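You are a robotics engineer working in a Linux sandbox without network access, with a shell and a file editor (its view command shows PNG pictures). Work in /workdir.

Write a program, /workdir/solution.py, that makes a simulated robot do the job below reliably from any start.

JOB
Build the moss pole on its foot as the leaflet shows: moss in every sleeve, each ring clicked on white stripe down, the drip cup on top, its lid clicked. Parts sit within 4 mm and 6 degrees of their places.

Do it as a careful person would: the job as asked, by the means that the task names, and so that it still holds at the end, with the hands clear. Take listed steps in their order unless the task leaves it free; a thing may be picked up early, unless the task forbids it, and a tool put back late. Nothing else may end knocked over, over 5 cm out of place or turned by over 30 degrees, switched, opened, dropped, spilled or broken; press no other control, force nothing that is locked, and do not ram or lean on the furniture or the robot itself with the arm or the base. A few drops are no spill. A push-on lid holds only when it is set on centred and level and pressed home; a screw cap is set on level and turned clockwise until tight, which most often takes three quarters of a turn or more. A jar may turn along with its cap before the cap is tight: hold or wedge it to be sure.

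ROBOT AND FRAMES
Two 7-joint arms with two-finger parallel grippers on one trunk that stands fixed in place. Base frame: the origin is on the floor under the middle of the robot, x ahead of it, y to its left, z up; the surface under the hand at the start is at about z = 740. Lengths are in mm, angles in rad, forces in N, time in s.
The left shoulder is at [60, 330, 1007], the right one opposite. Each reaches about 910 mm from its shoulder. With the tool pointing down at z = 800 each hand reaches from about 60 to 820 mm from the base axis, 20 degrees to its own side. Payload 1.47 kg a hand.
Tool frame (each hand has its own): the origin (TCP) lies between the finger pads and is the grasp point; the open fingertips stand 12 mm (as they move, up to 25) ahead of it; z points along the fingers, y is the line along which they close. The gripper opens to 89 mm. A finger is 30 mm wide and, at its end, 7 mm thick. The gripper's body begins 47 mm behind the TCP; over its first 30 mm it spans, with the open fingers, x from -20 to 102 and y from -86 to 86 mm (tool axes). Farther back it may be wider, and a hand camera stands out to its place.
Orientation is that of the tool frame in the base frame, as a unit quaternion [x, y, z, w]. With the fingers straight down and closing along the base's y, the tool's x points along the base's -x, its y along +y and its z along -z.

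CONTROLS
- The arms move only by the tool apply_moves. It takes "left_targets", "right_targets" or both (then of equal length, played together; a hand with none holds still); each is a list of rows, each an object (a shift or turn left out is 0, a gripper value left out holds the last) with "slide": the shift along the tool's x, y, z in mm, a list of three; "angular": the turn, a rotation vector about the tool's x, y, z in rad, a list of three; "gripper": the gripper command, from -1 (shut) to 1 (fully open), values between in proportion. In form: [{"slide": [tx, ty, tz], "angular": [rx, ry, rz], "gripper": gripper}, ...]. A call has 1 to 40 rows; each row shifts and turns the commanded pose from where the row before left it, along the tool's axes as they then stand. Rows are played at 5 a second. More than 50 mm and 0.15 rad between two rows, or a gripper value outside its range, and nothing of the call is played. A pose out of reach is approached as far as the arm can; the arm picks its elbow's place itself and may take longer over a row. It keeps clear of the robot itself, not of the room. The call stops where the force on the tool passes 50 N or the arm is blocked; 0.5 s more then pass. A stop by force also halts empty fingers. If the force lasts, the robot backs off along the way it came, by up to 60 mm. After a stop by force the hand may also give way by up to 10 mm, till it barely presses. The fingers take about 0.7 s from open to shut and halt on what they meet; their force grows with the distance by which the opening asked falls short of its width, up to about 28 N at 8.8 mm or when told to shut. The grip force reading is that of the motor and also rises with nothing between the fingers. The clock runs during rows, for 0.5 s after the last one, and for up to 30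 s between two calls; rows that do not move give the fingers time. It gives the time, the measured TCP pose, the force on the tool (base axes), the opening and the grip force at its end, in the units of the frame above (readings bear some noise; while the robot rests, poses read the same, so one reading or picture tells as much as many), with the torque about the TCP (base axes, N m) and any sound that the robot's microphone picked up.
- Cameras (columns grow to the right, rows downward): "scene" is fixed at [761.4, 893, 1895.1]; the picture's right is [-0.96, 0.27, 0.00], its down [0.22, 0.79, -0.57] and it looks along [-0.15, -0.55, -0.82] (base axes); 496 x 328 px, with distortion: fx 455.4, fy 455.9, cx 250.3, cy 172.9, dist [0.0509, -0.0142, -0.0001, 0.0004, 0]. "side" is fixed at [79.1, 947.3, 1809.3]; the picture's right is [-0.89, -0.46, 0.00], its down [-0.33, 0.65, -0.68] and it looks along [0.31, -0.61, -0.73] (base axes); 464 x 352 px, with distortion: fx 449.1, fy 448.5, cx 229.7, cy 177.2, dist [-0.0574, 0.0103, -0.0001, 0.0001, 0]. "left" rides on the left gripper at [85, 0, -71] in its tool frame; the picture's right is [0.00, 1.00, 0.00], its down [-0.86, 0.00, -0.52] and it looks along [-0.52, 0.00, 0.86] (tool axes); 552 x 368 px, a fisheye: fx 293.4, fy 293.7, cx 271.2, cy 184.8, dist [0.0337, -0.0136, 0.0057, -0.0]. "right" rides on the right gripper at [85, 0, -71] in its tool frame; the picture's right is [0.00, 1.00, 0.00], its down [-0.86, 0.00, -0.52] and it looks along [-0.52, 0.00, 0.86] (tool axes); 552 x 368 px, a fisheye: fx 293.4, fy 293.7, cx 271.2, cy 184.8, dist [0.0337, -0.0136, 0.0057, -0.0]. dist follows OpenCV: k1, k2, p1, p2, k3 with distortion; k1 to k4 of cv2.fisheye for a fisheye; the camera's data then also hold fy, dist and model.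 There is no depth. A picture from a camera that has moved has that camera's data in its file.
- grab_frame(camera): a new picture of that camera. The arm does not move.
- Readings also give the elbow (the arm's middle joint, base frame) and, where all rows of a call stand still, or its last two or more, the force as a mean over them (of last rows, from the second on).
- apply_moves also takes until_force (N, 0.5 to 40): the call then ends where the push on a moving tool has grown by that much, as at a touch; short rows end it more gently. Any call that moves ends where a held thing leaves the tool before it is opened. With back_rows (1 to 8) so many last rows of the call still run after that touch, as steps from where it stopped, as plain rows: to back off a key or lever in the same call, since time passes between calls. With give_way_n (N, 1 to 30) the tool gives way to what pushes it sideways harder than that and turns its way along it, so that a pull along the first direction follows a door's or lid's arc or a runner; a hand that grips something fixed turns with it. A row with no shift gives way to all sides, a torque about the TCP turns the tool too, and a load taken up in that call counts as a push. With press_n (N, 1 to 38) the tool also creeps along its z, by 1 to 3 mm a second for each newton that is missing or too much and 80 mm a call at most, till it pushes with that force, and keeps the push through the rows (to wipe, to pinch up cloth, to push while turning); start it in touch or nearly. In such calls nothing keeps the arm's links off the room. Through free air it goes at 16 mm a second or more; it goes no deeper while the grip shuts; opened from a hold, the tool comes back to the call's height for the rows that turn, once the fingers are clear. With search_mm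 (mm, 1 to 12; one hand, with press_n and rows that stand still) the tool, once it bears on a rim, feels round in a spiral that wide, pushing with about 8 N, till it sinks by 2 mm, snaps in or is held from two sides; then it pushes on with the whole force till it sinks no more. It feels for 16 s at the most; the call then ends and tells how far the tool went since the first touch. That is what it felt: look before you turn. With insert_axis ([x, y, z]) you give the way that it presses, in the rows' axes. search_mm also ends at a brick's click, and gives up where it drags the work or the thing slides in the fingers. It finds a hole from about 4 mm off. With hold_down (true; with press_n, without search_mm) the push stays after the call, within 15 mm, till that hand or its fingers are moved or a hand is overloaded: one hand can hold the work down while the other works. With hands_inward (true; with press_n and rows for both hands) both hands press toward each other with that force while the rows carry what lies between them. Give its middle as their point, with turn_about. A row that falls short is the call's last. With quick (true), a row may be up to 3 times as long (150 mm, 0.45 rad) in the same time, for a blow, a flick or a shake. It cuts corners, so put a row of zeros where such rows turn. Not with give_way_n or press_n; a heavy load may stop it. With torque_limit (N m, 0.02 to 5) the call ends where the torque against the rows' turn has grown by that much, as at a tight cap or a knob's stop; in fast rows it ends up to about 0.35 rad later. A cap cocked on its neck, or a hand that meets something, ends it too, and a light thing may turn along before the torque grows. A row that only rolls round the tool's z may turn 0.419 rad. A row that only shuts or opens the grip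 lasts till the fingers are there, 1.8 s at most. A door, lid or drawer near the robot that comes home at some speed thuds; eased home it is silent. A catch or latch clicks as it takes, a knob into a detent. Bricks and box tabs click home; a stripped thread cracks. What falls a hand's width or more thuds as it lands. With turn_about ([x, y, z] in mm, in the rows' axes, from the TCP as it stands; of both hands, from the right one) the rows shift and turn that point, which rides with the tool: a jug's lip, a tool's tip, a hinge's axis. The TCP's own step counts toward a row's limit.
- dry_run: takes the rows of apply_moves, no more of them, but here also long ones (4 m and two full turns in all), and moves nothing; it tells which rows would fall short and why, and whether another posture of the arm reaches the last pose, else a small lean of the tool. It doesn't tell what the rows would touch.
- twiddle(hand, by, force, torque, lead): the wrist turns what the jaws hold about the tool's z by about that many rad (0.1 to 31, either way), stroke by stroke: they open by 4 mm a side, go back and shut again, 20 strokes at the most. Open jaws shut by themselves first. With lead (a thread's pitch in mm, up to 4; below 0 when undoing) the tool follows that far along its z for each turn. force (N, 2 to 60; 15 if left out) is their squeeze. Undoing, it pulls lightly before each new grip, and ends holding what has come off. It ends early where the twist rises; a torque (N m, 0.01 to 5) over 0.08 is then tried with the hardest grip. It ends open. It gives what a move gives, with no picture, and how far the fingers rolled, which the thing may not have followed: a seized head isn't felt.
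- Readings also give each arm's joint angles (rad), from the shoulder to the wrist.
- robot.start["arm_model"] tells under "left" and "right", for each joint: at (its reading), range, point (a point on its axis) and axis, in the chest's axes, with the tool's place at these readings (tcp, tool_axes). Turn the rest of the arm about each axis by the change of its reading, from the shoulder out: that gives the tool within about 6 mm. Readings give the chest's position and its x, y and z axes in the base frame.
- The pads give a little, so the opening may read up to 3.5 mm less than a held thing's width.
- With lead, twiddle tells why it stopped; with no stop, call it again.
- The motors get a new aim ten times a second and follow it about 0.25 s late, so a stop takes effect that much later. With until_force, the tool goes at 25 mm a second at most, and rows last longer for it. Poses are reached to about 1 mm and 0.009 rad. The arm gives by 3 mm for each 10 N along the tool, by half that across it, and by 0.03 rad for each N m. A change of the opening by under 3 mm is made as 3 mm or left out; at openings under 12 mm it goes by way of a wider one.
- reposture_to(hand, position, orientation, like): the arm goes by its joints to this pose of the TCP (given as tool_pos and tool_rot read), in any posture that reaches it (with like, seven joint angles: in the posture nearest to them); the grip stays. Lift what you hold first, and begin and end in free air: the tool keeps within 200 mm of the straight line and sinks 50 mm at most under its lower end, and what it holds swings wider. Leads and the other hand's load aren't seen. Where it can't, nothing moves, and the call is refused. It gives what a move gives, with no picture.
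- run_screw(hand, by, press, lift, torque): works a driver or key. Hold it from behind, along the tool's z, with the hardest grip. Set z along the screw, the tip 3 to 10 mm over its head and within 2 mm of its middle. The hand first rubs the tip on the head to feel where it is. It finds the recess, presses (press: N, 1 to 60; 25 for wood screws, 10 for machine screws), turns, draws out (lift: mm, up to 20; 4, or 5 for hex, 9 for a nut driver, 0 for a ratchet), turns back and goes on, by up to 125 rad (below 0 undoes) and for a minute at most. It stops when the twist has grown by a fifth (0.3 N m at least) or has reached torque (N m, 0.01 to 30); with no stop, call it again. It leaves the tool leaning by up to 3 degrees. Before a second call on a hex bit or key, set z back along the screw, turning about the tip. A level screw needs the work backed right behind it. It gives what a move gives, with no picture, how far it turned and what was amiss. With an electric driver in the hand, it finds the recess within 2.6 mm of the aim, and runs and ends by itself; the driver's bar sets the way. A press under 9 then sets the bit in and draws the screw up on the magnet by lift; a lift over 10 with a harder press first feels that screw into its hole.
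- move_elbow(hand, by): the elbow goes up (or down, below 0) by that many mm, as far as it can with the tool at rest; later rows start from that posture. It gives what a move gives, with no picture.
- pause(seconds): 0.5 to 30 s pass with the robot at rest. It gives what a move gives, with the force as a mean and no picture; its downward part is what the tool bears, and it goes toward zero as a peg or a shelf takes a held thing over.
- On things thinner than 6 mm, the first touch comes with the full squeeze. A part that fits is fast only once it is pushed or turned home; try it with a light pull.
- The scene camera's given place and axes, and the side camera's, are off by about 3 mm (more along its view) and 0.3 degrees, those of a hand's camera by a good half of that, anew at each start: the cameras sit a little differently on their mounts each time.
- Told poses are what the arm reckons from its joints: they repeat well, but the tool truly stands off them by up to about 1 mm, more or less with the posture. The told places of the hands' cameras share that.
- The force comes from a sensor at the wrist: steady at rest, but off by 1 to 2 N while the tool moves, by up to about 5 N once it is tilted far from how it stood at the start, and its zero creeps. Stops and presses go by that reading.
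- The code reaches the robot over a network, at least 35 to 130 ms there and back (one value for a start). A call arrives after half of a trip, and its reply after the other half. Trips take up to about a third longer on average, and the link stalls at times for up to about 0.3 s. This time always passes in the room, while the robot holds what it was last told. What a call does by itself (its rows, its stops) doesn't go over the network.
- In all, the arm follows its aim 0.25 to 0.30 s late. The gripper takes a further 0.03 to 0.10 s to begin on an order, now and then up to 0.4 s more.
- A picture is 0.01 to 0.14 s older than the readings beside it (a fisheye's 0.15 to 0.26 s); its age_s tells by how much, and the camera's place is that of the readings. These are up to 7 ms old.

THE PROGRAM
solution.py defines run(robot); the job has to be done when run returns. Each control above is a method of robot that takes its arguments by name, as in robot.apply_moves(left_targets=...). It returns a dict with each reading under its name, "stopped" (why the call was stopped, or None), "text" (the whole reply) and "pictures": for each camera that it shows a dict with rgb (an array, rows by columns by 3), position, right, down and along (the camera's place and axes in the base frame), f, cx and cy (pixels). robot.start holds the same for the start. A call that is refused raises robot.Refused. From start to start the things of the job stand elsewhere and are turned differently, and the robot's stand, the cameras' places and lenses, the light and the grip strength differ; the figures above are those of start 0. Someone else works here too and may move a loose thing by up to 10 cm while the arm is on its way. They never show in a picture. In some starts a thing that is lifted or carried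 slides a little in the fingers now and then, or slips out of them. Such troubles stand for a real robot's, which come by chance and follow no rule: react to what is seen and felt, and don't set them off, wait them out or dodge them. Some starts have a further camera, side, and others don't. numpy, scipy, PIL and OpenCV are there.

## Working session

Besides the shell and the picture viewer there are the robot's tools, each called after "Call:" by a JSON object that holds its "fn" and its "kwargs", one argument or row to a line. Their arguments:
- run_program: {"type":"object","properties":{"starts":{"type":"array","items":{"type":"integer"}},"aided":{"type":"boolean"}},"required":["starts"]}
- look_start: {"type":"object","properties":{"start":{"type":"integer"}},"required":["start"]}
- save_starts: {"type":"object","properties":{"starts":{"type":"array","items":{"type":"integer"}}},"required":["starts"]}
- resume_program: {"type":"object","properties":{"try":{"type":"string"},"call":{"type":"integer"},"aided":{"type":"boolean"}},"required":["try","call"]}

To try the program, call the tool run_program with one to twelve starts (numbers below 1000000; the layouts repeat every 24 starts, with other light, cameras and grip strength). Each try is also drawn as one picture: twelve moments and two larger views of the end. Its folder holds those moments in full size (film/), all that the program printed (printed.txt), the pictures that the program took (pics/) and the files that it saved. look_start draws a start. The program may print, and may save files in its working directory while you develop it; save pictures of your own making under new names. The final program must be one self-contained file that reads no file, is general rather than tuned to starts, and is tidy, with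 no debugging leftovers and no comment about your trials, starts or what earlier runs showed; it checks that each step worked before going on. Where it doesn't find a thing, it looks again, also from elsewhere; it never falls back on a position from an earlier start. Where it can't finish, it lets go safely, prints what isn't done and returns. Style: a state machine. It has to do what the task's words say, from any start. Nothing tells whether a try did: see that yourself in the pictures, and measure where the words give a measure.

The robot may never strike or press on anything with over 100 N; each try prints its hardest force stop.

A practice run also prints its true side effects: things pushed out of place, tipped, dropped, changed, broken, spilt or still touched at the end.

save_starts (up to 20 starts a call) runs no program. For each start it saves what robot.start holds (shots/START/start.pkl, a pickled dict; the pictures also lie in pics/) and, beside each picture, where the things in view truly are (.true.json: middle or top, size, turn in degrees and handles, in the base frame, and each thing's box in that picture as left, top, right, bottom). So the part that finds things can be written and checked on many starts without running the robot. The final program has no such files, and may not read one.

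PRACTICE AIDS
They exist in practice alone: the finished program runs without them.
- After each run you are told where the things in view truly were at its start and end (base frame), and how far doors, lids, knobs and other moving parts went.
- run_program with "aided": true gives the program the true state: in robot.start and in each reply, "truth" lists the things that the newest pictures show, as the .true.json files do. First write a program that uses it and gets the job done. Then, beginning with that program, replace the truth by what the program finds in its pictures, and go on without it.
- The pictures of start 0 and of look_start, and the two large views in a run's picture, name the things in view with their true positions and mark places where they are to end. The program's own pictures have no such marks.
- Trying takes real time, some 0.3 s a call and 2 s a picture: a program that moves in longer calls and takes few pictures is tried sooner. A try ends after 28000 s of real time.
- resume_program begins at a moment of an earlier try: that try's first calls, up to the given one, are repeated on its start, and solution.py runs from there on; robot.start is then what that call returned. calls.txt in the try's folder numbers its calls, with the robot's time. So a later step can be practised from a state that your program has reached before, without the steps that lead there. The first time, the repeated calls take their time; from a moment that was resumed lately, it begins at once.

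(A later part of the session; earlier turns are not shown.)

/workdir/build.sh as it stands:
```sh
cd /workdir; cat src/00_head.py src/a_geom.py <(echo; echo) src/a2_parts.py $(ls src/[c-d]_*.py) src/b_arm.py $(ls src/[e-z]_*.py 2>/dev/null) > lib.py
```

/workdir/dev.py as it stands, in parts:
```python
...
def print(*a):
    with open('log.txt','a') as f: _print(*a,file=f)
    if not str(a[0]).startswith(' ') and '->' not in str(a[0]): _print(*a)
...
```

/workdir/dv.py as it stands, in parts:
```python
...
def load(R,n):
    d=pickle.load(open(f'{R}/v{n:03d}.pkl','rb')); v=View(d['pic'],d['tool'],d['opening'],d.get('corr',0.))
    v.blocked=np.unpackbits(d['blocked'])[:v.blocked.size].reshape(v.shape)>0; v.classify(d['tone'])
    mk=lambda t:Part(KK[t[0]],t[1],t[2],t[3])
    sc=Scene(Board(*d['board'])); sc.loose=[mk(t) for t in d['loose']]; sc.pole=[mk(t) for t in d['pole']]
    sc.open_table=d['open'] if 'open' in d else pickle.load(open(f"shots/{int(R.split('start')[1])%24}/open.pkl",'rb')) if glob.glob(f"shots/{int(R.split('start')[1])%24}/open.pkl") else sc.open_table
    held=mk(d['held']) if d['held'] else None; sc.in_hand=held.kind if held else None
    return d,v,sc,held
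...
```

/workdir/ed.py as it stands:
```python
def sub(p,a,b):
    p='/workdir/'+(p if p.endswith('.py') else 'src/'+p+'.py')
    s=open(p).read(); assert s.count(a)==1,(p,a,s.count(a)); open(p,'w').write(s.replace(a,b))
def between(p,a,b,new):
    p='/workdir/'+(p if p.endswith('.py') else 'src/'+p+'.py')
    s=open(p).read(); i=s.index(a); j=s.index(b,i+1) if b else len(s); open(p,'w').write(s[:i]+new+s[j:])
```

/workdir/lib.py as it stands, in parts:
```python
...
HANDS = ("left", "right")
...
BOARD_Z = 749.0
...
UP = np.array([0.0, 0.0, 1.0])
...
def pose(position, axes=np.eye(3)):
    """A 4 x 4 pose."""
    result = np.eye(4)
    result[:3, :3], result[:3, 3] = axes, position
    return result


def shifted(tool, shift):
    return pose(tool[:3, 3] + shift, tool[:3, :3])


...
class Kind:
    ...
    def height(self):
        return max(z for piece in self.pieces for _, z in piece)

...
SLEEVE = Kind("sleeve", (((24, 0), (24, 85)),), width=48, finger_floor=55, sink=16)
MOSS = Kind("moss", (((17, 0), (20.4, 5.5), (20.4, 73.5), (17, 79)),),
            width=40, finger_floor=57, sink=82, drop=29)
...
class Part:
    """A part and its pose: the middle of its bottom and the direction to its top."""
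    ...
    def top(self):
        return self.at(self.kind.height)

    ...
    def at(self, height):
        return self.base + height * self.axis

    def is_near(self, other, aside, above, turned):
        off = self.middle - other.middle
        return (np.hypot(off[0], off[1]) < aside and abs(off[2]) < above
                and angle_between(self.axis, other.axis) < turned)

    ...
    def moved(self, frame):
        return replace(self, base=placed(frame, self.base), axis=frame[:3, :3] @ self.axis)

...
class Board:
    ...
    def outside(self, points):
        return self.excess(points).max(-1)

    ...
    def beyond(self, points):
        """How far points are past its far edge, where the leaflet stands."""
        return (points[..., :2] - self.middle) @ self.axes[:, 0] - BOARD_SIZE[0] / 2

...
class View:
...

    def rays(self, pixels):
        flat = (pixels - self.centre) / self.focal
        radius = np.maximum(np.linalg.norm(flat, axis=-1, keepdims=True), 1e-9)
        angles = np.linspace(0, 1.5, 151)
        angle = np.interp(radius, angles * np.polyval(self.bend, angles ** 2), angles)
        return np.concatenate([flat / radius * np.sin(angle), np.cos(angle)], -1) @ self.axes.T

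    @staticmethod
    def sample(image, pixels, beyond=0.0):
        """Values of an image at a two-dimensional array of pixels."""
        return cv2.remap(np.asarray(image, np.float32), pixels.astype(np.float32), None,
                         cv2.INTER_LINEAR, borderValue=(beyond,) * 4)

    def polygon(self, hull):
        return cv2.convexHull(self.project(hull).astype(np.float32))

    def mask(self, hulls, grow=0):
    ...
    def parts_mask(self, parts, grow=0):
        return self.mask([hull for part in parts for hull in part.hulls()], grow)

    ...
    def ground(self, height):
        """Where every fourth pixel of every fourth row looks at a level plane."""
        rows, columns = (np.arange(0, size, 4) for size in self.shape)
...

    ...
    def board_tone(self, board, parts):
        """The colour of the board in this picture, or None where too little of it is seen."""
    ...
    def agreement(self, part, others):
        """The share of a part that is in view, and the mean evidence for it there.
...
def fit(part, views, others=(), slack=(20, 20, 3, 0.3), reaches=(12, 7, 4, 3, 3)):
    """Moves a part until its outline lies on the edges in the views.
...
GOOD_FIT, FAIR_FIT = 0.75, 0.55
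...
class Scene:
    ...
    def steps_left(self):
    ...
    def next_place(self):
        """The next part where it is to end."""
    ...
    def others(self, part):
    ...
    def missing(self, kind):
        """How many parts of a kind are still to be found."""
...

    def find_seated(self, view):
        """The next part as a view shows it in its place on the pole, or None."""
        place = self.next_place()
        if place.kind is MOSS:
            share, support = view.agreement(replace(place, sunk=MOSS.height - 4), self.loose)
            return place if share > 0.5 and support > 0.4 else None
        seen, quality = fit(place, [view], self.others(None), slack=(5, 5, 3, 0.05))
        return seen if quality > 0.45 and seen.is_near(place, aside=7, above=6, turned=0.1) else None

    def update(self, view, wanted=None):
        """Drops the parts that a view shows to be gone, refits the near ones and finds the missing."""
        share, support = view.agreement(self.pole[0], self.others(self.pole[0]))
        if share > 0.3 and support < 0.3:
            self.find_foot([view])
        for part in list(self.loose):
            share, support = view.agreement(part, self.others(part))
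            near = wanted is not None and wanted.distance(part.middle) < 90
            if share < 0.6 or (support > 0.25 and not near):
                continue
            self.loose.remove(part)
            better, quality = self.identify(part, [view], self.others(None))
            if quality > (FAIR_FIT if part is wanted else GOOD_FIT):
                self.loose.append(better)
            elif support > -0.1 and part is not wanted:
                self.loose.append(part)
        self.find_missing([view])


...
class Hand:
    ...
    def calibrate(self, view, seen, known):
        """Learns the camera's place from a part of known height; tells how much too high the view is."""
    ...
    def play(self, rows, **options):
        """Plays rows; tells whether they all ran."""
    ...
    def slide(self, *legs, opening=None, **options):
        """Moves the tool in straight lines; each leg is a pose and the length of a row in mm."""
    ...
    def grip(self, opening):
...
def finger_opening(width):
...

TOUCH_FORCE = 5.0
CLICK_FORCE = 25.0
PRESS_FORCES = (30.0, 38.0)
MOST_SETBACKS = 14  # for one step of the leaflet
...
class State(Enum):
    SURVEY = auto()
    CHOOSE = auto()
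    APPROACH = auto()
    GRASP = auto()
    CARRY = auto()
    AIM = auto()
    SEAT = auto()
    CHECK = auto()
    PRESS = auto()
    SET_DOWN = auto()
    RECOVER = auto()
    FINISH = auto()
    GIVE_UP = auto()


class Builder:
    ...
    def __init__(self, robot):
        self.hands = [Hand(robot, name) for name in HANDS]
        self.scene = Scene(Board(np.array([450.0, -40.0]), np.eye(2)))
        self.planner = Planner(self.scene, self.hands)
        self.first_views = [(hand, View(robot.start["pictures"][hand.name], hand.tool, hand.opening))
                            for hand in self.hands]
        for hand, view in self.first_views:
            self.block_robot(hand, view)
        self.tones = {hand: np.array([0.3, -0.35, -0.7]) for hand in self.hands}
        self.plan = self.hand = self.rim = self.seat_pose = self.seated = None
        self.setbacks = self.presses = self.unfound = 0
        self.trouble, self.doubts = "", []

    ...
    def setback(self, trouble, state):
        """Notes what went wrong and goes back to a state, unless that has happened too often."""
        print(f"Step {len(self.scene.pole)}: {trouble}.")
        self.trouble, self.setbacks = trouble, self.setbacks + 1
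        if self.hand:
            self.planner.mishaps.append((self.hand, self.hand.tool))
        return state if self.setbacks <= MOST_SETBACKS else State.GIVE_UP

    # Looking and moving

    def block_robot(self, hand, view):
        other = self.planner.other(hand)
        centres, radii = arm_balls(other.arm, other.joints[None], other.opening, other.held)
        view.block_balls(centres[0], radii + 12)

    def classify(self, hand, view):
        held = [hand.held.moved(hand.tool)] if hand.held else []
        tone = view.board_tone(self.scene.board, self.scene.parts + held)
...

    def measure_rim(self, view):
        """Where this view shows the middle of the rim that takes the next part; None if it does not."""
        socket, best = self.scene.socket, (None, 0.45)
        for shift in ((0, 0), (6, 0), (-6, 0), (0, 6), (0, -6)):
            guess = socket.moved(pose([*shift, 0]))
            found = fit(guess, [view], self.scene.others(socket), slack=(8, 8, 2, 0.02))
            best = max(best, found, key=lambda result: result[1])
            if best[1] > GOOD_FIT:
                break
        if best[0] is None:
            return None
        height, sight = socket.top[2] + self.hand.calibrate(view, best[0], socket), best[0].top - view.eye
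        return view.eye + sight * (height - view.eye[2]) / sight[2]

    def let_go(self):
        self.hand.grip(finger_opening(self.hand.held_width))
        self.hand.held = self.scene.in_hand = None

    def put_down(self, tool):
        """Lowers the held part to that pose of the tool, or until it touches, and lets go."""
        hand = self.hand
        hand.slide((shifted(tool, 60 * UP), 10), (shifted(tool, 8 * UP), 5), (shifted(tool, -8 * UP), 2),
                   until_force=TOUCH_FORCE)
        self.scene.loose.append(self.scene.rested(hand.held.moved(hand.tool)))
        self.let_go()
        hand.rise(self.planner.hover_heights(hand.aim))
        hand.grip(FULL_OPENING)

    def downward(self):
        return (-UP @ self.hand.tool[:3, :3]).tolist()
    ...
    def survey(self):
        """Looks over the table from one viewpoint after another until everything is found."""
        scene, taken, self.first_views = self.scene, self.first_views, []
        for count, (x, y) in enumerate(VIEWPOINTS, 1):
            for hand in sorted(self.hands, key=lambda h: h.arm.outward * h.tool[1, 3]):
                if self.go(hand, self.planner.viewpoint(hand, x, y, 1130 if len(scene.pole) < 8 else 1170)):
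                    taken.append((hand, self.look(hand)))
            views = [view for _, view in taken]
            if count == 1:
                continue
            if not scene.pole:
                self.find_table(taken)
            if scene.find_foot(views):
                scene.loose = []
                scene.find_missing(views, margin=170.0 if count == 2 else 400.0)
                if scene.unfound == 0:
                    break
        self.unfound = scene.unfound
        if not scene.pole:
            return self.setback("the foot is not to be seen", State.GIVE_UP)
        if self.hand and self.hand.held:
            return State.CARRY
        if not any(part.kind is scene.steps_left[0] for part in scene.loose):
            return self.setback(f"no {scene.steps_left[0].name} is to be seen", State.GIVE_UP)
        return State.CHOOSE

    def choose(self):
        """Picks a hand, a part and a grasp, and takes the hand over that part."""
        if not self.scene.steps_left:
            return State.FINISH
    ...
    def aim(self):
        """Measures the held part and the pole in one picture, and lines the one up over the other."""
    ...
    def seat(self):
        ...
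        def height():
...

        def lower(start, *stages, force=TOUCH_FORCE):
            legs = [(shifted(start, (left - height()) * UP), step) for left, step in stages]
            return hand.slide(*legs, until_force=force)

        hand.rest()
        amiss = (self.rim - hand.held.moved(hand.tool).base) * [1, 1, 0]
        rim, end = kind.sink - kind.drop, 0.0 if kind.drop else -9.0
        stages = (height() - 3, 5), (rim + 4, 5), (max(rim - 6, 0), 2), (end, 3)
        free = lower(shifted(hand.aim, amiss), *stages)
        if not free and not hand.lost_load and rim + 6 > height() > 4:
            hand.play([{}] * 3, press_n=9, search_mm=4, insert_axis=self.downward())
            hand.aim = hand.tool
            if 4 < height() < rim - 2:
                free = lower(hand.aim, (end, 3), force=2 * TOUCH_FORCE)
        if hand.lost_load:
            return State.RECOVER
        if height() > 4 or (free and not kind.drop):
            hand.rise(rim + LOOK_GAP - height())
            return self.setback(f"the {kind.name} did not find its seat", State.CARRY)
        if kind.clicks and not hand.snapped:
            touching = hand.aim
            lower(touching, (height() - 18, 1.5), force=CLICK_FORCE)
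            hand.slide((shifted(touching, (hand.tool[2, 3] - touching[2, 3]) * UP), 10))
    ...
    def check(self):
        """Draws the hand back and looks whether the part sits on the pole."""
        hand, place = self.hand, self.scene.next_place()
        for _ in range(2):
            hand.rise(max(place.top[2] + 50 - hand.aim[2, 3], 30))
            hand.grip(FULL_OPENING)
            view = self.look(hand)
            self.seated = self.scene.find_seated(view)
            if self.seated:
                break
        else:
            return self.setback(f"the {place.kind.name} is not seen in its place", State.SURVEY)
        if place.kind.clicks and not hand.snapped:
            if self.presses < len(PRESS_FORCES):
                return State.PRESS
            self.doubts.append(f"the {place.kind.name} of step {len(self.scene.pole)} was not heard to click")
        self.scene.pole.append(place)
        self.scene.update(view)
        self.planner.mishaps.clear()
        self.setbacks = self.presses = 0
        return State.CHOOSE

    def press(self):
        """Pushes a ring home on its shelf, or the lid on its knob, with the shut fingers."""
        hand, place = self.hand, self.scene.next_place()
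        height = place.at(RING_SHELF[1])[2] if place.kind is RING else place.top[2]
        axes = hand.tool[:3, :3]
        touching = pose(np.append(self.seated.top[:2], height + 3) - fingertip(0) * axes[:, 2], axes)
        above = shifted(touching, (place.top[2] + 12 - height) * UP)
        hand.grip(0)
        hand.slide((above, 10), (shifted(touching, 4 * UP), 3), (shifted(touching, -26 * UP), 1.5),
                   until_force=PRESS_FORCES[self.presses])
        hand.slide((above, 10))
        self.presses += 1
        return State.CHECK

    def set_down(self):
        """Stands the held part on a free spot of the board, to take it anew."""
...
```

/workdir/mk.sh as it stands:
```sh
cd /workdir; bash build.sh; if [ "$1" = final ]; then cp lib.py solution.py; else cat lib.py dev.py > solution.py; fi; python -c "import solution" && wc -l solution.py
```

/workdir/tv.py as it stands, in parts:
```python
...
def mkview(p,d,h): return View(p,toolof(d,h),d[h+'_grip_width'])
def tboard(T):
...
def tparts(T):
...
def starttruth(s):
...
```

```bash
cd /workdir && cat > /tmp/e.py <<'E'
from ed import *
sub('c_vision','''    @staticmethod
    def sample(''','''    def in_line(self, point, height):
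        """The point at that height on the line of sight through a point."""
        return self.eye + (point - self.eye) * (height - self.eye[2]) / (point[2] - self.eye[2])

    @staticmethod
    def sample(''')
between('d_scene','    def find_seated(self, view):','    def update(self, view, wanted=None):','''    def find_socket(self, view, lean=0.02):
        """The part of the pole that takes the next one, as a view shows it, or None."""
        best = None, 0.45
        for shift in ((0, 0), (7, 0), (-7, 0), (0, 7), (0, -7)):
            guess = self.socket.moved(pose([*shift, 0]))
            found = fit(guess, [view], self.others(self.socket), slack=(8, 8, 2, lean))
            best = max(best, found, key=lambda result: result[1])
            if best[1] > GOOD_FIT:
                break
        return best[0]

    def find_seated(self, view):
        """The next part as a view shows it in its place on the pole, or None."""
        place = self.next_place()
        if place.kind is MOSS:
            sleeve = self.find_socket(view, lean=0.1) or self.socket
            seen = Part(MOSS, sleeve.at(SLEEVE.height - MOSS.sink), sleeve.axis, sunk=MOSS.height - 4)
            share, support = view.agreement(seen, self.loose)
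            return seen if share > 0.5 and support > 0.4 else None
        seen, quality = fit(place, [view], self.others(None), slack=(5, 5, 3, 0.05))
        return seen if quality > 0.45 and seen.is_near(place, aside=9, above=6, turned=0.15) else None

''')
between('g_build','    def measure_rim(self, view):','    def let_go(self):','''    def measure_rim(self, view):
        """Where this view shows the middle of the rim that takes the next part; None if it does not."""
        socket, seen = self.scene.socket, self.scene.find_socket(view)
        return seen and view.in_line(seen.top, socket.top[2] + self.hand.calibrate(view, seen, socket))

''')
sub('g_build','''        if not free and not hand.lost_load and rim + 6 > height() > 4:
            hand.play([{}] * 3, press_n=9, search_mm=4, insert_axis=self.downward())
            hand.aim = hand.tool
            if 4 < height() < rim - 2:
                free = lower(hand.aim, (end, 3), force=2 * TOUCH_FORCE)
''','''        if caught(rim + 6):
            free = lower(hand.aim, (end, 2), force=FIRM_FORCE)
        if caught(rim + 6):
            hand.play([{}] * 3, press_n=FIRM_FORCE - 1, search_mm=4, insert_axis=self.downward())
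            hand.aim = hand.tool
        if caught(rim - 2):
            free = lower(hand.aim, (end, 2), force=FIRM_FORCE)
''')
sub('g_build','''        def lower(start, *stages, force=TOUCH_FORCE):''','''        def caught(highest):
            return not free and not hand.lost_load and 4 < height() < highest

        def lower(start, *stages, force=TOUCH_FORCE):''')
sub('g_build','''TOUCH_FORCE = 5.0
''','''TOUCH_FORCE = 5.0
FIRM_FORCE = 10.0
''')
sub('g_build','''        self.let_go()
        return State.CHECK

    def check(self):''','''        self.let_go()
        self.felt_seated = True
        return State.CHECK

    def check(self):''')
sub('g_build','''        if place.kind.clicks and not hand.snapped:
            if self.presses < len(PRESS_FORCES):
                return State.PRESS
            self.doubts.append(f"the {place.kind.name} of step {len(self.scene.pole)} was not heard to click")
        self.scene.pole.append(place)
        self.scene.update(view)
        self.planner.mishaps.clear()
        self.setbacks = self.presses = 0
        return State.CHOOSE
''','''        self.askew = view.in_line(self.seated.top, place.top[2]) - place.top
        if place.kind is SLEEVE and np.linalg.norm(self.askew) > 3.5 and self.repairs < 2:
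            return State.STRAIGHTEN
        if place.kind.clicks and not hand.snapped:
            if self.repairs < len(PRESS_FORCES):
                return State.PRESS
            self.doubt("was not heard to click")
        self.count_step()
        self.scene.update(view)
        return State.CHOOSE

    def straighten(self):
        """Takes a sleeve that leans in its seat by its top, and pushes it upright and home."""
        hand, grasp = self.hand, shifted(self.seat_pose, self.askew + 3 * UP)
        above = shifted(grasp, (hand.aim[2, 3] - grasp[2, 3]) * UP)
        if hand.slide((above, 10), (grasp, 10), until_force=TOUCH_FORCE):
            hand.grip(0)
            hand.slide((shifted(self.seat_pose, 2 * UP), 2), (shifted(self.seat_pose, -9 * UP), 2),
                       until_force=FIRM_FORCE)
            hand.grip(finger_opening(SLEEVE.width))
        self.repairs += 1
        return State.CHECK
''')
sub('g_build','''until_force=PRESS_FORCES[self.presses])''','''until_force=PRESS_FORCES[self.repairs])''')
sub('g_build','''        self.presses += 1
        return State.CHECK

    def set_down''','''        self.repairs += 1
        return State.CHECK

    def set_down''')
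sub('g_build','''        self.plan = self.hand = self.rim = self.seat_pose = self.seated = None
        self.setbacks = self.presses = self.unfound = 0
''','''        self.plan = self.hand = self.rim = self.seat_pose = self.seated = self.askew = None
        self.setbacks = self.repairs = self.unfound = 0
        self.felt_seated = False
''')
sub('g_build','''    # Looking and moving
''','''    def doubt(self, what):
        self.doubts.append(f"the {self.scene.steps_left[0].name} of step {len(self.scene.pole)} {what}")

    def count_step(self):
        self.scene.pole.append(self.scene.next_place())
        self.planner.mishaps.clear()
        self.setbacks = self.repairs = 0
        self.felt_seated = False

    # Looking and moving
''')
sub('g_build','''        if self.hand and self.hand.held:
            return State.CARRY
        if not any(part.kind is scene.steps_left[0] for part in scene.loose):
''','''        if self.hand and self.hand.held:
            return State.CARRY
        if self.felt_seated and scene.missing(scene.steps_left[0]) > 0:
            self.doubt("was felt to seat and is nowhere else, but was not seen in its place")
            self.count_step()
            return State.CHOOSE
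        self.felt_seated = False
        if not any(part.kind is scene.steps_left[0] for part in scene.loose):
''')
sub('g_build','''    CHECK = auto()
''','''    CHECK = auto()
    STRAIGHTEN = auto()
''')
E
python /tmp/e.py 2>&1 || (cp /tmp/e.py e_tmp.py; python e_tmp.py); bash mk.sh; cat dev2.py
```

```text
1929 solution.py


# ---- practice only: drops parts on purpose to exercise the recovery ----
_ORDER=[LID,LID,LID,CUP,CUP,RING,RING,RING,SLEEVE]
_rng=np.random.default_rng(0)
def _first(kind):
    global STEPS
    s=list(STEPS); s.remove(kind); STEPS=(kind,)+tuple(s)
_plans=Planner.plans
def _pl(self,parts,tilts,relay):
    k=self.scene.steps_left[0]; bad=[p for p in self.scene.loose if p.kind is k and p.lean>.8]
    return _plans(self,[p for p in parts if p in bad or p.kind is not k] if bad else parts,tilts,relay)
Planner.plans=_pl
_D={'n':0,'skip':False}
def _carry(self):
    h=self.hand; _L['state']='drop'; self.setbacks=0
    if _D['n']>0 and (_D['n']==len(_ORDER) or _ORDER[_D['n']] is not h.held.kind):
        self.go(h,self.plan.posture); self.put_down(self.plan.grasp)
        if _D['n']==len(_ORDER): return State.FINISH
        _first(_ORDER[_D['n']]); return State.CHOOSE
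    _D['n']+=1; self.park(self.planner.other(h))
    self.go_to_stop(self.planner.spot_stops(h,h.held,h.held_width))
    h.slide((pose(h.aim[:3,3]+UP*_rng.uniform(10,120),h.aim[:3,:3]@turn([0,1,0],_rng.uniform(-.5,.5))),30))
    h.grip(89); h.grip(0); print(f"DROP {h.held.kind.name} from {_f(h.tool[:3,3],0)}")
    return State.RECOVER
Builder.carry=_carry
_run=run
def run(robot):
    global _rng
    _rng=np.random.default_rng(int(abs(robot.start['left_tool_pos'][0])*10)); _first(_ORDER[0]); _run(robot)
_sv=Builder.survey
def _sv2(self):
    n=_L['n']; r=_sv(self); T={}
    for k in range(n+1,_L['n']+1):
        for t in _pk.load(open(f'v{k:03d}.pkl','rb'))['truth']: T[tuple(t['centre'])]=t
    print(' TRUE',[(t['name'].split()[-1],t['centre'],t['tilt']) for t in T.values() if t['tilt']>5 or t['name'].endswith(STEPS[0].name)])
    return r
Builder.survey=_sv2
```

```bash
cd /workdir && python dv.py 22:46 rm 1 2 3 4; cat t_tone.py | head -30; cat t_survey.py; ls shots | sort -n | tr '\n' ' '
```

```text
from dv import *
R=rundir(7); ims=[]
for n in (13,25,14,15):
    d,v,sc,held=load(R,n)
    red,blue,light=cv2.split(v.tones-d['tone'].astype(np.float32)); warm, green = 0.54 * red - 0.84 * blue, -0.84 * red - 0.54 * blue
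    T=[t for t in d['truth'] if 'ring' in t['name']]; t=min(T,key=lambda t:np.linalg.norm(np.array(t['centre'])-d['tool'][:3,3]))
    c=v.project(np.array(t['centre'])).astype(int); s=np.s_[max(c[1]-95,0):c[1]+95,c[0]-95:c[0]+95]
    new=ramp(red,-0.08,-0.33)*ramp(green,0.1,0.35)*ramp(blue,0.7,0.4)
    g=lambda a:cv2.cvtColor((np.clip(a[s],0,1)*255).astype(np.uint8),cv2.COLOR_GRAY2BGR)
    ims+=[(rgbof(v)[s][:,:,::-1]*255).astype(np.uint8),g(v.hints[RING]),g(new),g(ramp(green,0.08,0.33))]
mosaic(ims,4,scale=1.5)
from dv import *
import os
def views_of(s):
    R=[r for r in glob.glob(f'runs/0*_start{s}') if int(r[5:8]) in (8,9,10)][0]
    st=pickle.load(open(f'shots/{s}/start.pkl','rb'))
    class Rb: start=st
    b=Builder(Rb); taken=list(b.first_views); T={}
    for n in range(1,5):
        d,v,sc,held=load(R,n); taken.append(([h for h in b.hands if h.name==d['hand']][0],v))
        for t in d['truth']: T[(t['name'],tuple(t['centre']))]=t
    return b,taken,list(T.values())
def compare(parts,T,verbose=False):
    TP=[t for t in T if t['name'].split()[-1] in KN]; msg=[]; used=set(); worst=0
    for t in TP:
        k=KN[t['name'].split()[-1]]; c=np.array(t['centre']); cand=[p for p in parts if p.kind is k]
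        p=min(cand,key=lambda p:np.linalg.norm(p.middle-c),default=None)
        if p is None or np.linalg.norm(p.middle-c)>15: msg.append(f"MISS {k.name}{c} t{t['tilt']}"); continue
        used.add(id(p)); worst=max(worst,np.linalg.norm(p.middle-c))
        if abs(np.degrees(p.lean)-t['tilt'])>5: msg.append(f"TILT {k.name}{c} {t['tilt']} vs {np.degrees(p.lean):.0f}")
        if t['tilt']>80: msg.append(f"({k.name} axis {p.axis.round(2)})")
    msg+=[f"FALSE {p.kind.name}{p.middle.round()}/{np.degrees(p.lean):.0f}" for p in parts if id(p) not in used]
    return f"worst {worst:.1f} "+'; '.join(msg)
if __name__=='__main__':
  for s in map(int,sys.argv[1:]) if len(sys.argv)>1 else range(24):
    b,taken,T=views_of(s); scene=b.scene; views=[v for _,v in taken]; t0=time.process_time()
    b.find_table(taken); scene.find_foot(views); scene.find_missing(views)
    pickle.dump(scene.open_table,open(f'shots/{s}/open.pkl','wb'))
    print(s,'%.1fs'%(time.process_time()-t0),compare(scene.parts,T),flush=True)
0 1 2 3 4 5 6 7 8 9 10 11 12 13 14 15 16 17 18 19 20 21 22 23 46 48 49 50 51 52 53 54 55 56 57 58 59 60 61 62 63 64 65 66 
```

View /workdir/v/a.png

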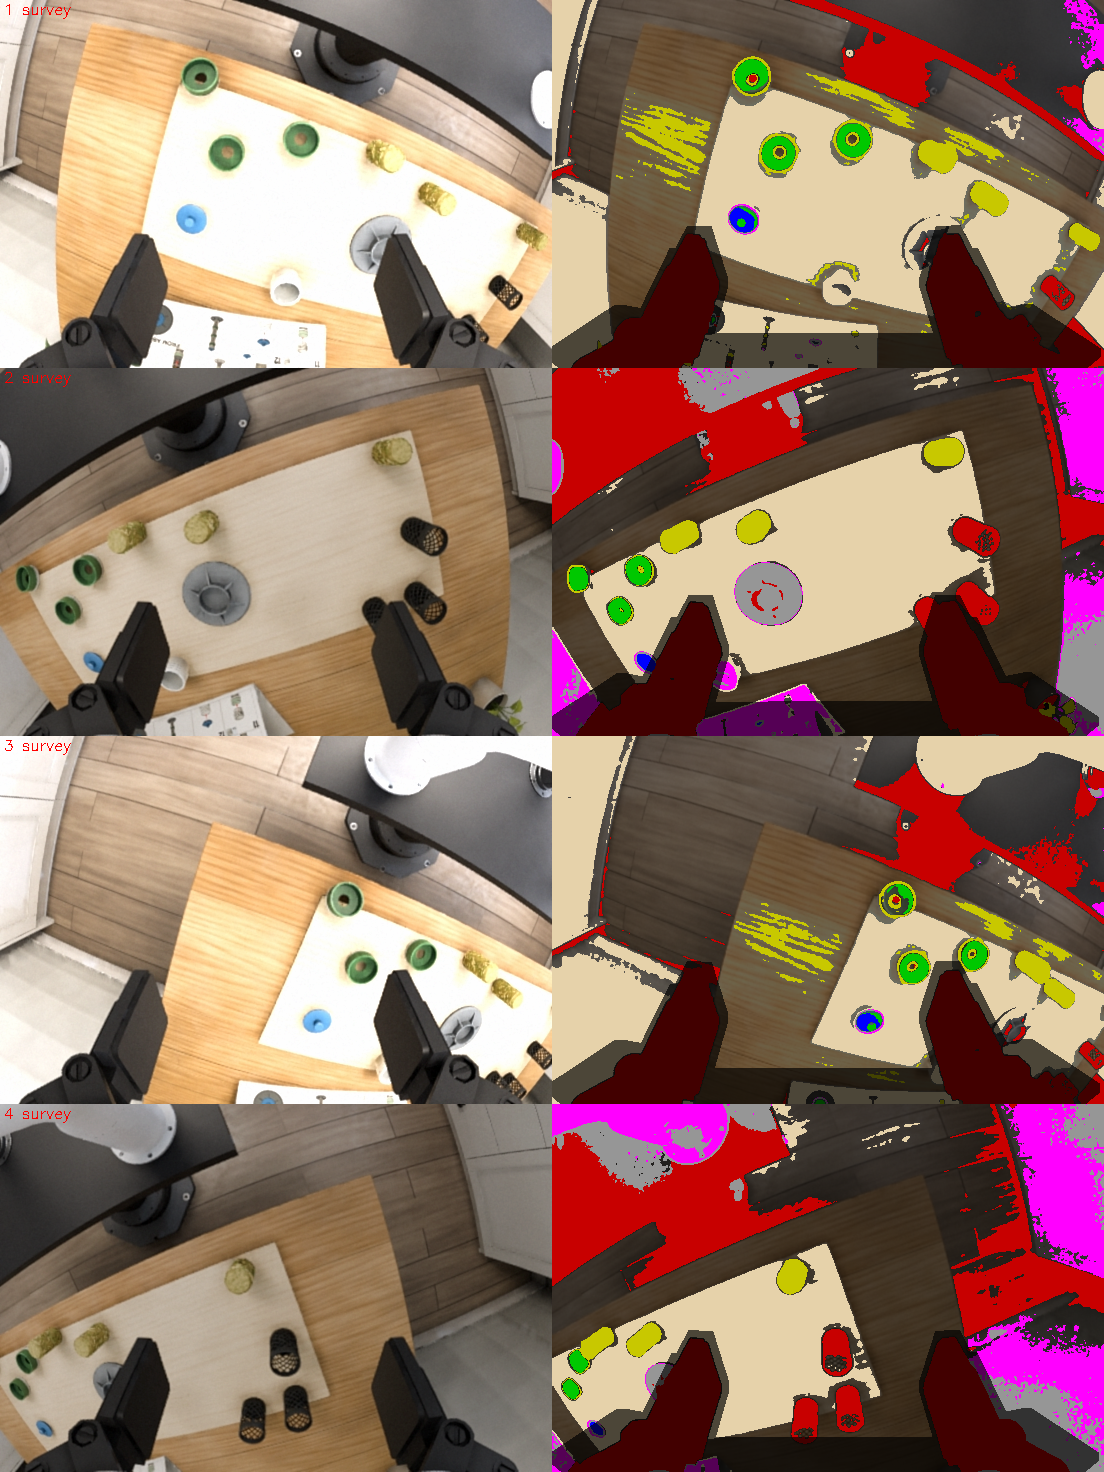

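Call:
{"fn": "save_starts", "kwargs": {
  "starts": [67,68,69,70,71,72,73,74,75,76,77,78,79,80,81,82,83,84,85,86]
}}

```text
shots/67: start.pkl, pics/000_scene.true.json, pics/000_right.true.json, pics/000_left.true.json, pics/000_side.true.json
shots/68: start.pkl, pics/000_scene.true.json, pics/000_right.true.json, pics/000_left.true.json, pics/000_side.true.json
shots/69: start.pkl, pics/000_scene.true.json, pics/000_right.true.json, pics/000_left.true.json, pics/000_side.true.json
shots/70: start.pkl, pics/000_scene.true.json, pics/000_right.true.json, pics/000_left.true.json, pics/000_side.true.json
shots/71: start.pkl, pics/000_scene.true.json, pics/000_right.true.json, pics/000_left.true.json, pics/000_side.true.json
shots/72: start.pkl, pics/000_scene.true.json, pics/000_right.true.json, pics/000_left.true.json, pics/000_side.true.json
shots/73: start.pkl, pics/000_scene.true.json, pics/000_right.true.json, pics/000_left.true.json, pics/000_side.true.json
shots/74: start.pkl, pics/000_scene.true.json, pics/000_right.true.json, pics/000_left.true.json, pics/000_side.true.json
shots/75: start.pkl, pics/000_scene.true.json, pics/000_right.true.json, pics/000_left.true.json, pics/000_side.true.json
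shots/76: start.pkl, pics/000_scene.true.json, pics/000_right.true.json, pics/000_left.true.json, pics/000_side.true.json
shots/77: start.pkl, pics/000_scene.true.json, pics/000_right.true.json, pics/000_left.true.json, pics/000_side.true.json
shots/78: start.pkl, pics/000_scene.true.json, pics/000_right.true.json, pics/000_left.true.json, pics/000_side.true.json
shots/79: start.pkl, pics/000_scene.true.json, pics/000_right.true.json, pics/000_left.true.json, pics/000_side.true.json
shots/80: start.pkl, pics/000_scene.true.json, pics/000_right.true.json, pics/000_left.true.json, pics/000_side.true.json
shots/81: start.pkl, pics/000_scene.true.json, pics/000_right.true.json, pics/000_left.true.json, pics/000_side.true.json
shots/82: start.pkl, pics/000_scene.true.json, pics/000_right.true.json, pics/000_left.true.json, pics/000_side.true.json
shots/83: start.pkl, pics/000_scene.true.json, pics/000_right.true.json, pics/000_left.true.json, pics/000_side.true.json
shots/84: start.pkl, pics/000_scene.true.json, pics/000_right.true.json, pics/000_left.true.json, pics/000_side.true.json
shots/85: start.pkl, pics/000_scene.true.json, pics/000_right.true.json, pics/000_left.true.json, pics/000_side.true.json
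shots/86: start.pkl, pics/000_scene.true.json, pics/000_right.true.json, pics/000_left.true.json, pics/000_side.true.json
```

Call:
{"fn": "save_starts", "kwargs": {
  "starts": [87,88,89,90,91,92,93,94,95,96,97,98,99,100,101,102,103,104,105,106]
}}

```text
shots/87: start.pkl, pics/000_scene.true.json, pics/000_right.true.json, pics/000_left.true.json, pics/000_side.true.json
shots/88: start.pkl, pics/000_scene.true.json, pics/000_right.true.json, pics/000_left.true.json, pics/000_side.true.json
shots/89: start.pkl, pics/000_scene.true.json, pics/000_right.true.json, pics/000_left.true.json, pics/000_side.true.json
shots/90: start.pkl, pics/000_scene.true.json, pics/000_right.true.json, pics/000_left.true.json, pics/000_side.true.json
shots/91: start.pkl, pics/000_scene.true.json, pics/000_right.true.json, pics/000_left.true.json, pics/000_side.true.json
shots/92: start.pkl, pics/000_scene.true.json, pics/000_right.true.json, pics/000_left.true.json, pics/000_side.true.json
shots/93: start.pkl, pics/000_scene.true.json, pics/000_right.true.json, pics/000_left.true.json, pics/000_side.true.json
shots/94: start.pkl, pics/000_scene.true.json, pics/000_right.true.json, pics/000_left.true.json, pics/000_side.true.json
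shots/95: start.pkl, pics/000_scene.true.json, pics/000_right.true.json, pics/000_left.true.json, pics/000_side.true.json
shots/96: start.pkl, pics/000_scene.true.json, pics/000_right.true.json, pics/000_left.true.json, pics/000_side.true.json
shots/97: start.pkl, pics/000_scene.true.json, pics/000_right.true.json, pics/000_left.true.json, pics/000_side.true.json
shots/98: start.pkl, pics/000_scene.true.json, pics/000_right.true.json, pics/000_left.true.json, pics/000_side.true.json
shots/99: start.pkl, pics/000_scene.true.json, pics/000_right.true.json, pics/000_left.true.json, pics/000_side.true.json
shots/100: start.pkl, pics/000_scene.true.json, pics/000_right.true.json, pics/000_left.true.json, pics/000_side.true.json
shots/101: start.pkl, pics/000_scene.true.json, pics/000_right.true.json, pics/000_left.true.json, pics/000_side.true.json
shots/102: start.pkl, pics/000_scene.true.json, pics/000_right.true.json, pics/000_left.true.json, pics/000_side.true.json
shots/103: start.pkl, pics/000_scene.true.json, pics/000_right.true.json, pics/000_left.true.json, pics/000_side.true.json
shots/104: start.pkl, pics/000_scene.true.json, pics/000_right.true.json, pics/000_left.true.json, pics/000_side.true.json
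shots/105: start.pkl, pics/000_scene.true.json, pics/000_right.true.json, pics/000_left.true.json, pics/000_side.true.json
shots/106: start.pkl, pics/000_scene.true.json, pics/000_right.true.json, pics/000_left.true.json, pics/000_side.true.json
```

Call:
{"fn": "save_starts", "kwargs": {
  "starts": [107,108,109,110,111,112,113,114,115,116,117,118,119,120,121,122,123,124,125,126]
}}

```text
shots/107: start.pkl, pics/000_scene.true.json, pics/000_right.true.json, pics/000_left.true.json, pics/000_side.true.json
shots/108: start.pkl, pics/000_scene.true.json, pics/000_right.true.json, pics/000_left.true.json, pics/000_side.true.json
shots/109: start.pkl, pics/000_scene.true.json, pics/000_right.true.json, pics/000_left.true.json, pics/000_side.true.json
shots/110: start.pkl, pics/000_scene.true.json, pics/000_right.true.json, pics/000_left.true.json, pics/000_side.true.json
shots/111: start.pkl, pics/000_scene.true.json, pics/000_right.true.json, pics/000_left.true.json, pics/000_side.true.json
shots/112: start.pkl, pics/000_scene.true.json, pics/000_right.true.json, pics/000_left.true.json, pics/000_side.true.json
shots/113: start.pkl, pics/000_scene.true.json, pics/000_right.true.json, pics/000_left.true.json, pics/000_side.true.json
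shots/114: start.pkl, pics/000_scene.true.json, pics/000_right.true.json, pics/000_left.true.json, pics/000_side.true.json
shots/115: start.pkl, pics/000_scene.true.json, pics/000_right.true.json, pics/000_left.true.json, pics/000_side.true.json
shots/116: start.pkl, pics/000_scene.true.json, pics/000_right.true.json, pics/000_left.true.json, pics/000_side.true.json
shots/117: start.pkl, pics/000_scene.true.json, pics/000_right.true.json, pics/000_left.true.json, pics/000_side.true.json
shots/118: start.pkl, pics/000_scene.true.json, pics/000_right.true.json, pics/000_left.true.json, pics/000_side.true.json
shots/119: start.pkl, pics/000_scene.true.json, pics/000_right.true.json, pics/000_left.true.json, pics/000_side.true.json
shots/120: start.pkl, pics/000_scene.true.json, pics/000_right.true.json, pics/000_left.true.json, pics/000_side.true.json
shots/121: start.pkl, pics/000_scene.true.json, pics/000_right.true.json, pics/000_left.true.json, pics/000_side.true.json
shots/122: start.pkl, pics/000_scene.true.json, pics/000_right.true.json, pics/000_left.true.json, pics/000_side.true.json
shots/123: start.pkl, pics/000_scene.true.json, pics/000_right.true.json, pics/000_left.true.json, pics/000_side.true.json
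shots/124: start.pkl, pics/000_scene.true.json, pics/000_right.true.json, pics/000_left.true.json, pics/000_side.true.json
shots/125: start.pkl, pics/000_scene.true.json, pics/000_right.true.json, pics/000_left.true.json, pics/000_side.true.json
shots/126: start.pkl, pics/000_scene.true.json, pics/000_right.true.json, pics/000_left.true.json, pics/000_side.true.json
```

Call:
{"fn": "save_starts", "kwargs": {
  "starts": [127,128,129,130,131,132,133,134,135,136,137,138,139,140,141,142,143,144,145,146]
}}

```text
shots/127: start.pkl, pics/000_scene.true.json, pics/000_right.true.json, pics/000_left.true.json, pics/000_side.true.json
shots/128: start.pkl, pics/000_scene.true.json, pics/000_right.true.json, pics/000_left.true.json, pics/000_side.true.json
shots/129: start.pkl, pics/000_scene.true.json, pics/000_right.true.json, pics/000_left.true.json, pics/000_side.true.json
shots/130: start.pkl, pics/000_scene.true.json, pics/000_right.true.json, pics/000_left.true.json, pics/000_side.true.json
shots/131: start.pkl, pics/000_scene.true.json, pics/000_right.true.json, pics/000_left.true.json, pics/000_side.true.json
shots/132: start.pkl, pics/000_scene.true.json, pics/000_right.true.json, pics/000_left.true.json, pics/000_side.true.json
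shots/133: start.pkl, pics/000_scene.true.json, pics/000_right.true.json, pics/000_left.true.json, pics/000_side.true.json
shots/134: start.pkl, pics/000_scene.true.json, pics/000_right.true.json, pics/000_left.true.json, pics/000_side.true.json
shots/135: start.pkl, pics/000_scene.true.json, pics/000_right.true.json, pics/000_left.true.json, pics/000_side.true.json
shots/136: start.pkl, pics/000_scene.true.json, pics/000_right.true.json, pics/000_left.true.json, pics/000_side.true.json
shots/137: start.pkl, pics/000_scene.true.json, pics/000_right.true.json, pics/000_left.true.json, pics/000_side.true.json
shots/138: start.pkl, pics/000_scene.true.json, pics/000_right.true.json, pics/000_left.true.json, pics/000_side.true.json
shots/139: start.pkl, pics/000_scene.true.json, pics/000_right.true.json, pics/000_left.true.json, pics/000_side.true.json
shots/140: start.pkl, pics/000_scene.true.json, pics/000_right.true.json, pics/000_left.true.json, pics/000_side.true.json
shots/141: start.pkl, pics/000_scene.true.json, pics/000_right.true.json, pics/000_left.true.json, pics/000_side.true.json
shots/142: start.pkl, pics/000_scene.true.json, pics/000_right.true.json, pics/000_left.true.json, pics/000_side.true.json
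shots/143: start.pkl, pics/000_scene.true.json, pics/000_right.true.json, pics/000_left.true.json, pics/000_side.true.json
shots/144: start.pkl, pics/000_scene.true.json, pics/000_right.true.json, pics/000_left.true.json, pics/000_side.true.json
shots/145: start.pkl, pics/000_scene.true.json, pics/000_right.true.json, pics/000_left.true.json, pics/000_side.true.json
shots/146: start.pkl, pics/000_scene.true.json, pics/000_right.true.json, pics/000_left.true.json, pics/000_side.true.json
```

```bash
cd /workdir && cat > t_expo.py <<'E'
from tv import *
import os
rows=[]
for s in sorted(map(int,os.listdir('shots'))):
    if not os.path.exists(f'shots/{s}/start.pkl'): continue
    st=pickle.load(open(f'shots/{s}/start.pkl','rb')); T=starttruth(s); B=tboard(T)
    for h in HANDS:
        v=mkview(st['pictures'][h],st,h); rgb=st['pictures'][h]['rgb']
        on=(B.outside(v.ground(BOARD_Z))<-8)&~(v.blocked|v.parts_mask(tparts(T)))[::4,::4]
        tone=v.board_tone(B,tparts(T))
        px=rgb[::4,::4][on]
        rows.append((s,h,on.mean(),tone,(px>=250).mean(0) if on.any() else None,rgb.mean(),np.median(rgb),(((rgb/255+.055)/1.055)**2.4).mean(),st[h+'_tool_pos']))
pickle.dump(rows,open('/tmp/expo.pkl','wb'))
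ok=[r for r in rows if r[3] is not None]; print(len(rows),len(ok),[(r[0],r[1]) for r in rows if r[3] is None])
ok.sort(key=lambda r:r[3][2])
print('tone pct',np.percentile([r[3] for r in ok],[0,5,25,50,75,95,100],axis=0).round(2))
for r in ok[:5]+ok[-22:]: print(r[0],r[1],'%.2f'%r[2],r[3].round(2),r[4].round(2),'%.0f %.0f %.2f'%r[5:8],np.round(r[8]))
E
OMP_NUM_THREADS=1 python t_expo.py
```

```text
248 248 []
tone pct [[-0.15 -0.55 -1.65]
 [ 0.09 -0.44 -1.17]
 [ 0.17 -0.38 -0.99]
 [ 0.21 -0.34 -0.84]
 [ 0.25 -0.28 -0.71]
 [ 0.31 -0.22 -0.54]
 [ 0.43 -0.04  0.  ]]
88 left 0.32 [ 0.29 -0.44 -1.65] [0. 0. 0.] 79 84 0.10 [ 389.   44. 1078.]
141 left 0.26 [ 0.33 -0.42 -1.38] [0. 0. 0.] 89 93 0.13 [ 424.  185. 1068.]
144 right 0.24 [ 0.23 -0.34 -1.35] [0. 0. 0.] 89 95 0.13 [ 379.  -99. 1089.]
129 left 0.28 [ 0.25 -0.33 -1.29] [0. 0. 0.] 97 105 0.15 [ 382.   88. 1093.]
6 left 0.32 [ 0.26 -0.45 -1.27] [0. 0. 0.] 95 103 0.15 [ 434.  160. 1051.]
134 left 0.31 [ 0.19 -0.37 -0.62] [0. 0. 0.] 134 145 0.29 [ 359.  156. 1098.]
125 left 0.33 [ 0.17 -0.26 -0.62] [0. 0. 0.] 126 133 0.27 [449. 111. 994.]
20 left 0.24 [ 0.18 -0.29 -0.61] [0. 0. 0.] 126 134 0.26 [ 439.  145. 1041.]
138 left 0.33 [ 0.14 -0.3  -0.61] [0. 0. 0.] 127 135 0.27 [ 432.  165. 1014.]
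7 right 0.35 [ 0.23 -0.32 -0.59] [0. 0. 0.] 133 146 0.29 [ 426. -180. 1029.]
66 right 0.42 [ 0.16 -0.23 -0.57] [0. 0. 0.] 144 163 0.34 [ 442. -136. 1032.]
61 right 0.38 [ 0.31 -0.43 -0.55] [0. 0. 0.] 146 159 0.36 [ 417. -201. 1013.]
1 left 0.34 [ 0.13 -0.2  -0.54] [0. 0. 0.] 132 140 0.29 [ 441.  139. 1039.]
0 left 0.26 [ 0.24 -0.34 -0.54] [0. 0. 0.] 133 142 0.29 [ 405.  224. 1078.]
1 right 0.30 [ 0.24 -0.3  -0.54] [0. 0. 0.] 137 149 0.31 [ 540. -266. 1009.]
14 left 0.32 [ 0.16 -0.3  -0.53] [0. 0. 0.] 135 143 0.30 [ 363.  147. 1082.]
90 right 0.38 [ 0.15 -0.24 -0.53] [0. 0. 0.] 144 161 0.34 [ 417. -202. 1037.]
142 right 0.29 [ 0.19 -0.39 -0.51] [0. 0. 0.] 136 147 0.31 [ 388.  -55. 1096.]
97 left 0.27 [ 0.13 -0.26 -0.5 ] [0. 0. 0.] 127 130 0.27 [ 425.  184. 1084.]
103 right 0.39 [ 0.24 -0.44 -0.49] [0. 0. 0.] 142 155 0.34 [ 450. -109.  993.]
74 left 0.34 [ 0.11 -0.24 -0.48] [0. 0. 0.] 142 153 0.33 [ 459.   60. 1023.]
23 right 0.31 [ 0.22 -0.35 -0.45] [0. 0. 0.] 135 145 0.31 [ 440. -143. 1035.]
101 right 0.34 [ 0.27 -0.37 -0.43] [0. 0. 0.] 144 157 0.35 [ 438. -306. 1000.]
49 right 0.38 [ 0.14 -0.27 -0.37] [0. 0. 0.] 157 176 0.41 [ 453. -186. 1036.]
102 right 0.36 [ 0.21 -0.25 -0.22] [0.49 0.   0.  ] 170 191 0.49 [ 424. -186. 1034.]
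66 left 0.23 [ 0.16 -0.27 -0.17] [0.47 0.   0.  ] 146 150 0.37 [ 350.  174. 1098.]
46 right 0.32 [-0.   -0.04  0.  ] [0.98 0.9  0.45] 198 231 0.66 [ 390.  -32. 1066.]
```

```bash
cd /workdir && cat > t_expo2.py <<'E'
from tv import *
import os
D=[]
for s in sorted(map(int,os.listdir('shots'))):
    if not os.path.exists(f'shots/{s}/start.pkl'): continue
    st=pickle.load(open(f'shots/{s}/start.pkl','rb')); T=starttruth(s); B=tboard(T)
    for h in HANDS:
        v=mkview(st['pictures'][h],st,h); rgb=st['pictures'][h]['rgb']
        free=~(v.blocked|v.parts_mask(tparts(T)))[::4,::4]; g=v.ground(BOARD_Z); o=B.outside(g)
        on=(o<-8)&free; tab=(o>15)&(o<50)&free&(B.beyond(g)<0)
        tone=v.board_tone(B,tparts(T)); t=v.tones[::4,::4]; un=(cv2.dilate(rgb.max(2),np.ones((3,3)))<250)[::4,::4]
        tt=np.median(t[tab&un],axis=0) if (tab&un).sum()>20 else np.full(3,np.nan)
        tb=t[on]; dark=np.median(tb[tb[:,2]<=np.percentile(tb[:,2],3)],axis=0)
        D.append((s,h,tone,tt,dark))
        if s in(46,66,102,88):
            u=t[on&un]; print(s,h,tone.round(2),'table',tt.round(2),(tab&un).sum(),tab.sum(),'unclipped',len(u),np.median(u,axis=0).round(2) if len(u) else None, np.median(u[u[:,2]>=np.percentile(u[:,2],60)],axis=0).round(2) if len(u) else None)
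A=np.array([d[3]-d[2] for d in D if d[0] not in(46,66,102)]); print('table-board',np.nanpercentile(A,[0,5,50,95,100],axis=0).round(2))
A=np.array([d[4]-d[2] for d in D if d[0] not in(46,66,102)]); print('dark-board',np.nanpercentile(A,[0,5,50,95,100],axis=0).round(2))
D.sort(key=lambda d:d[2][0]); print([(d[0],d[1],d[2].round(2).tolist()) for d in D[:4]+D[-3:]])
E
OMP_NUM_THREADS=1 python t_expo2.py
```

```text
46 left [ 0.16 -0.22 -0.72] table [ 0.52 -0.76 -1.62] 362 362 unclipped 2855 [ 0.19 -0.26 -0.81] [ 0.16 -0.22 -0.72]
46 right [-0.   -0.04  0.  ] table [ 0.59 -0.88 -0.81] 222 1006 unclipped 42 [ 0.25 -0.46 -0.44] [ 0.24 -0.43 -0.38]
66 left [ 0.16 -0.27 -0.17] table [ 0.53 -0.74 -1.01] 762 762 unclipped 1334 [ 0.22 -0.35 -0.37] [ 0.2  -0.31 -0.3 ]
66 right [ 0.16 -0.23 -0.57] table [ 0.5  -0.73 -1.36] 303 303 unclipped 5354 [ 0.17 -0.25 -0.69] [ 0.16 -0.23 -0.57]
88 left [ 0.29 -0.44 -1.65] table [ 0.69 -1.09 -2.61] 336 336 unclipped 4091 [ 0.32 -0.49 -1.74] [ 0.29 -0.44 -1.65]
88 right [ 0.32 -0.44 -0.91] table [ 0.63 -0.96 -1.49] 296 296 unclipped 3184 [ 0.33 -0.48 -0.98] [ 0.32 -0.44 -0.91]
102 left [ 0.26 -0.33 -0.76] table [ 0.57 -0.76 -1.28] 349 349 unclipped 4574 [ 0.27 -0.34 -0.89] [ 0.26 -0.33 -0.76]
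102 right [ 0.21 -0.25 -0.22] table [ 0.56 -0.72 -0.99] 523 523 unclipped 1891 [ 0.25 -0.32 -0.4 ] [ 0.24 -0.29 -0.34]
table-board [[ 0.27 -0.73 -1.37]
 [ 0.31 -0.67 -1.11]
 [ 0.36 -0.56 -0.84]
 [ 0.4  -0.41 -0.65]
 [ 0.45 -0.35 -0.46]]
dark-board [[ 0.07 -0.5  -1.57]
 [ 0.09 -0.37 -1.14]
 [ 0.12 -0.29 -0.83]
 [ 0.17 -0.22 -0.62]
 [ 0.22 -0.15 -0.49]]
[(136, 'right', [-0.15000000596046448, -0.10999999940395355, -0.6800000071525574]), (46, 'right', [-0.0, -0.03999999910593033, 0.0]), (121, 'left', [0.05999999865889549, -0.1899999976158142, -0.7699999809265137]), (10, 'left', [0.07000000029802322, -0.2800000011920929, -0.8600000143051147]), (22, 'left', [0.3400000035762787, -0.4300000071525574, -0.9100000262260437]), (69, 'left', [0.3700000047683716, -0.41999998688697815, -0.6600000262260437]), (135, 'left', [0.4300000071525574, -0.49000000953674316, -1.0099999904632568])]
```

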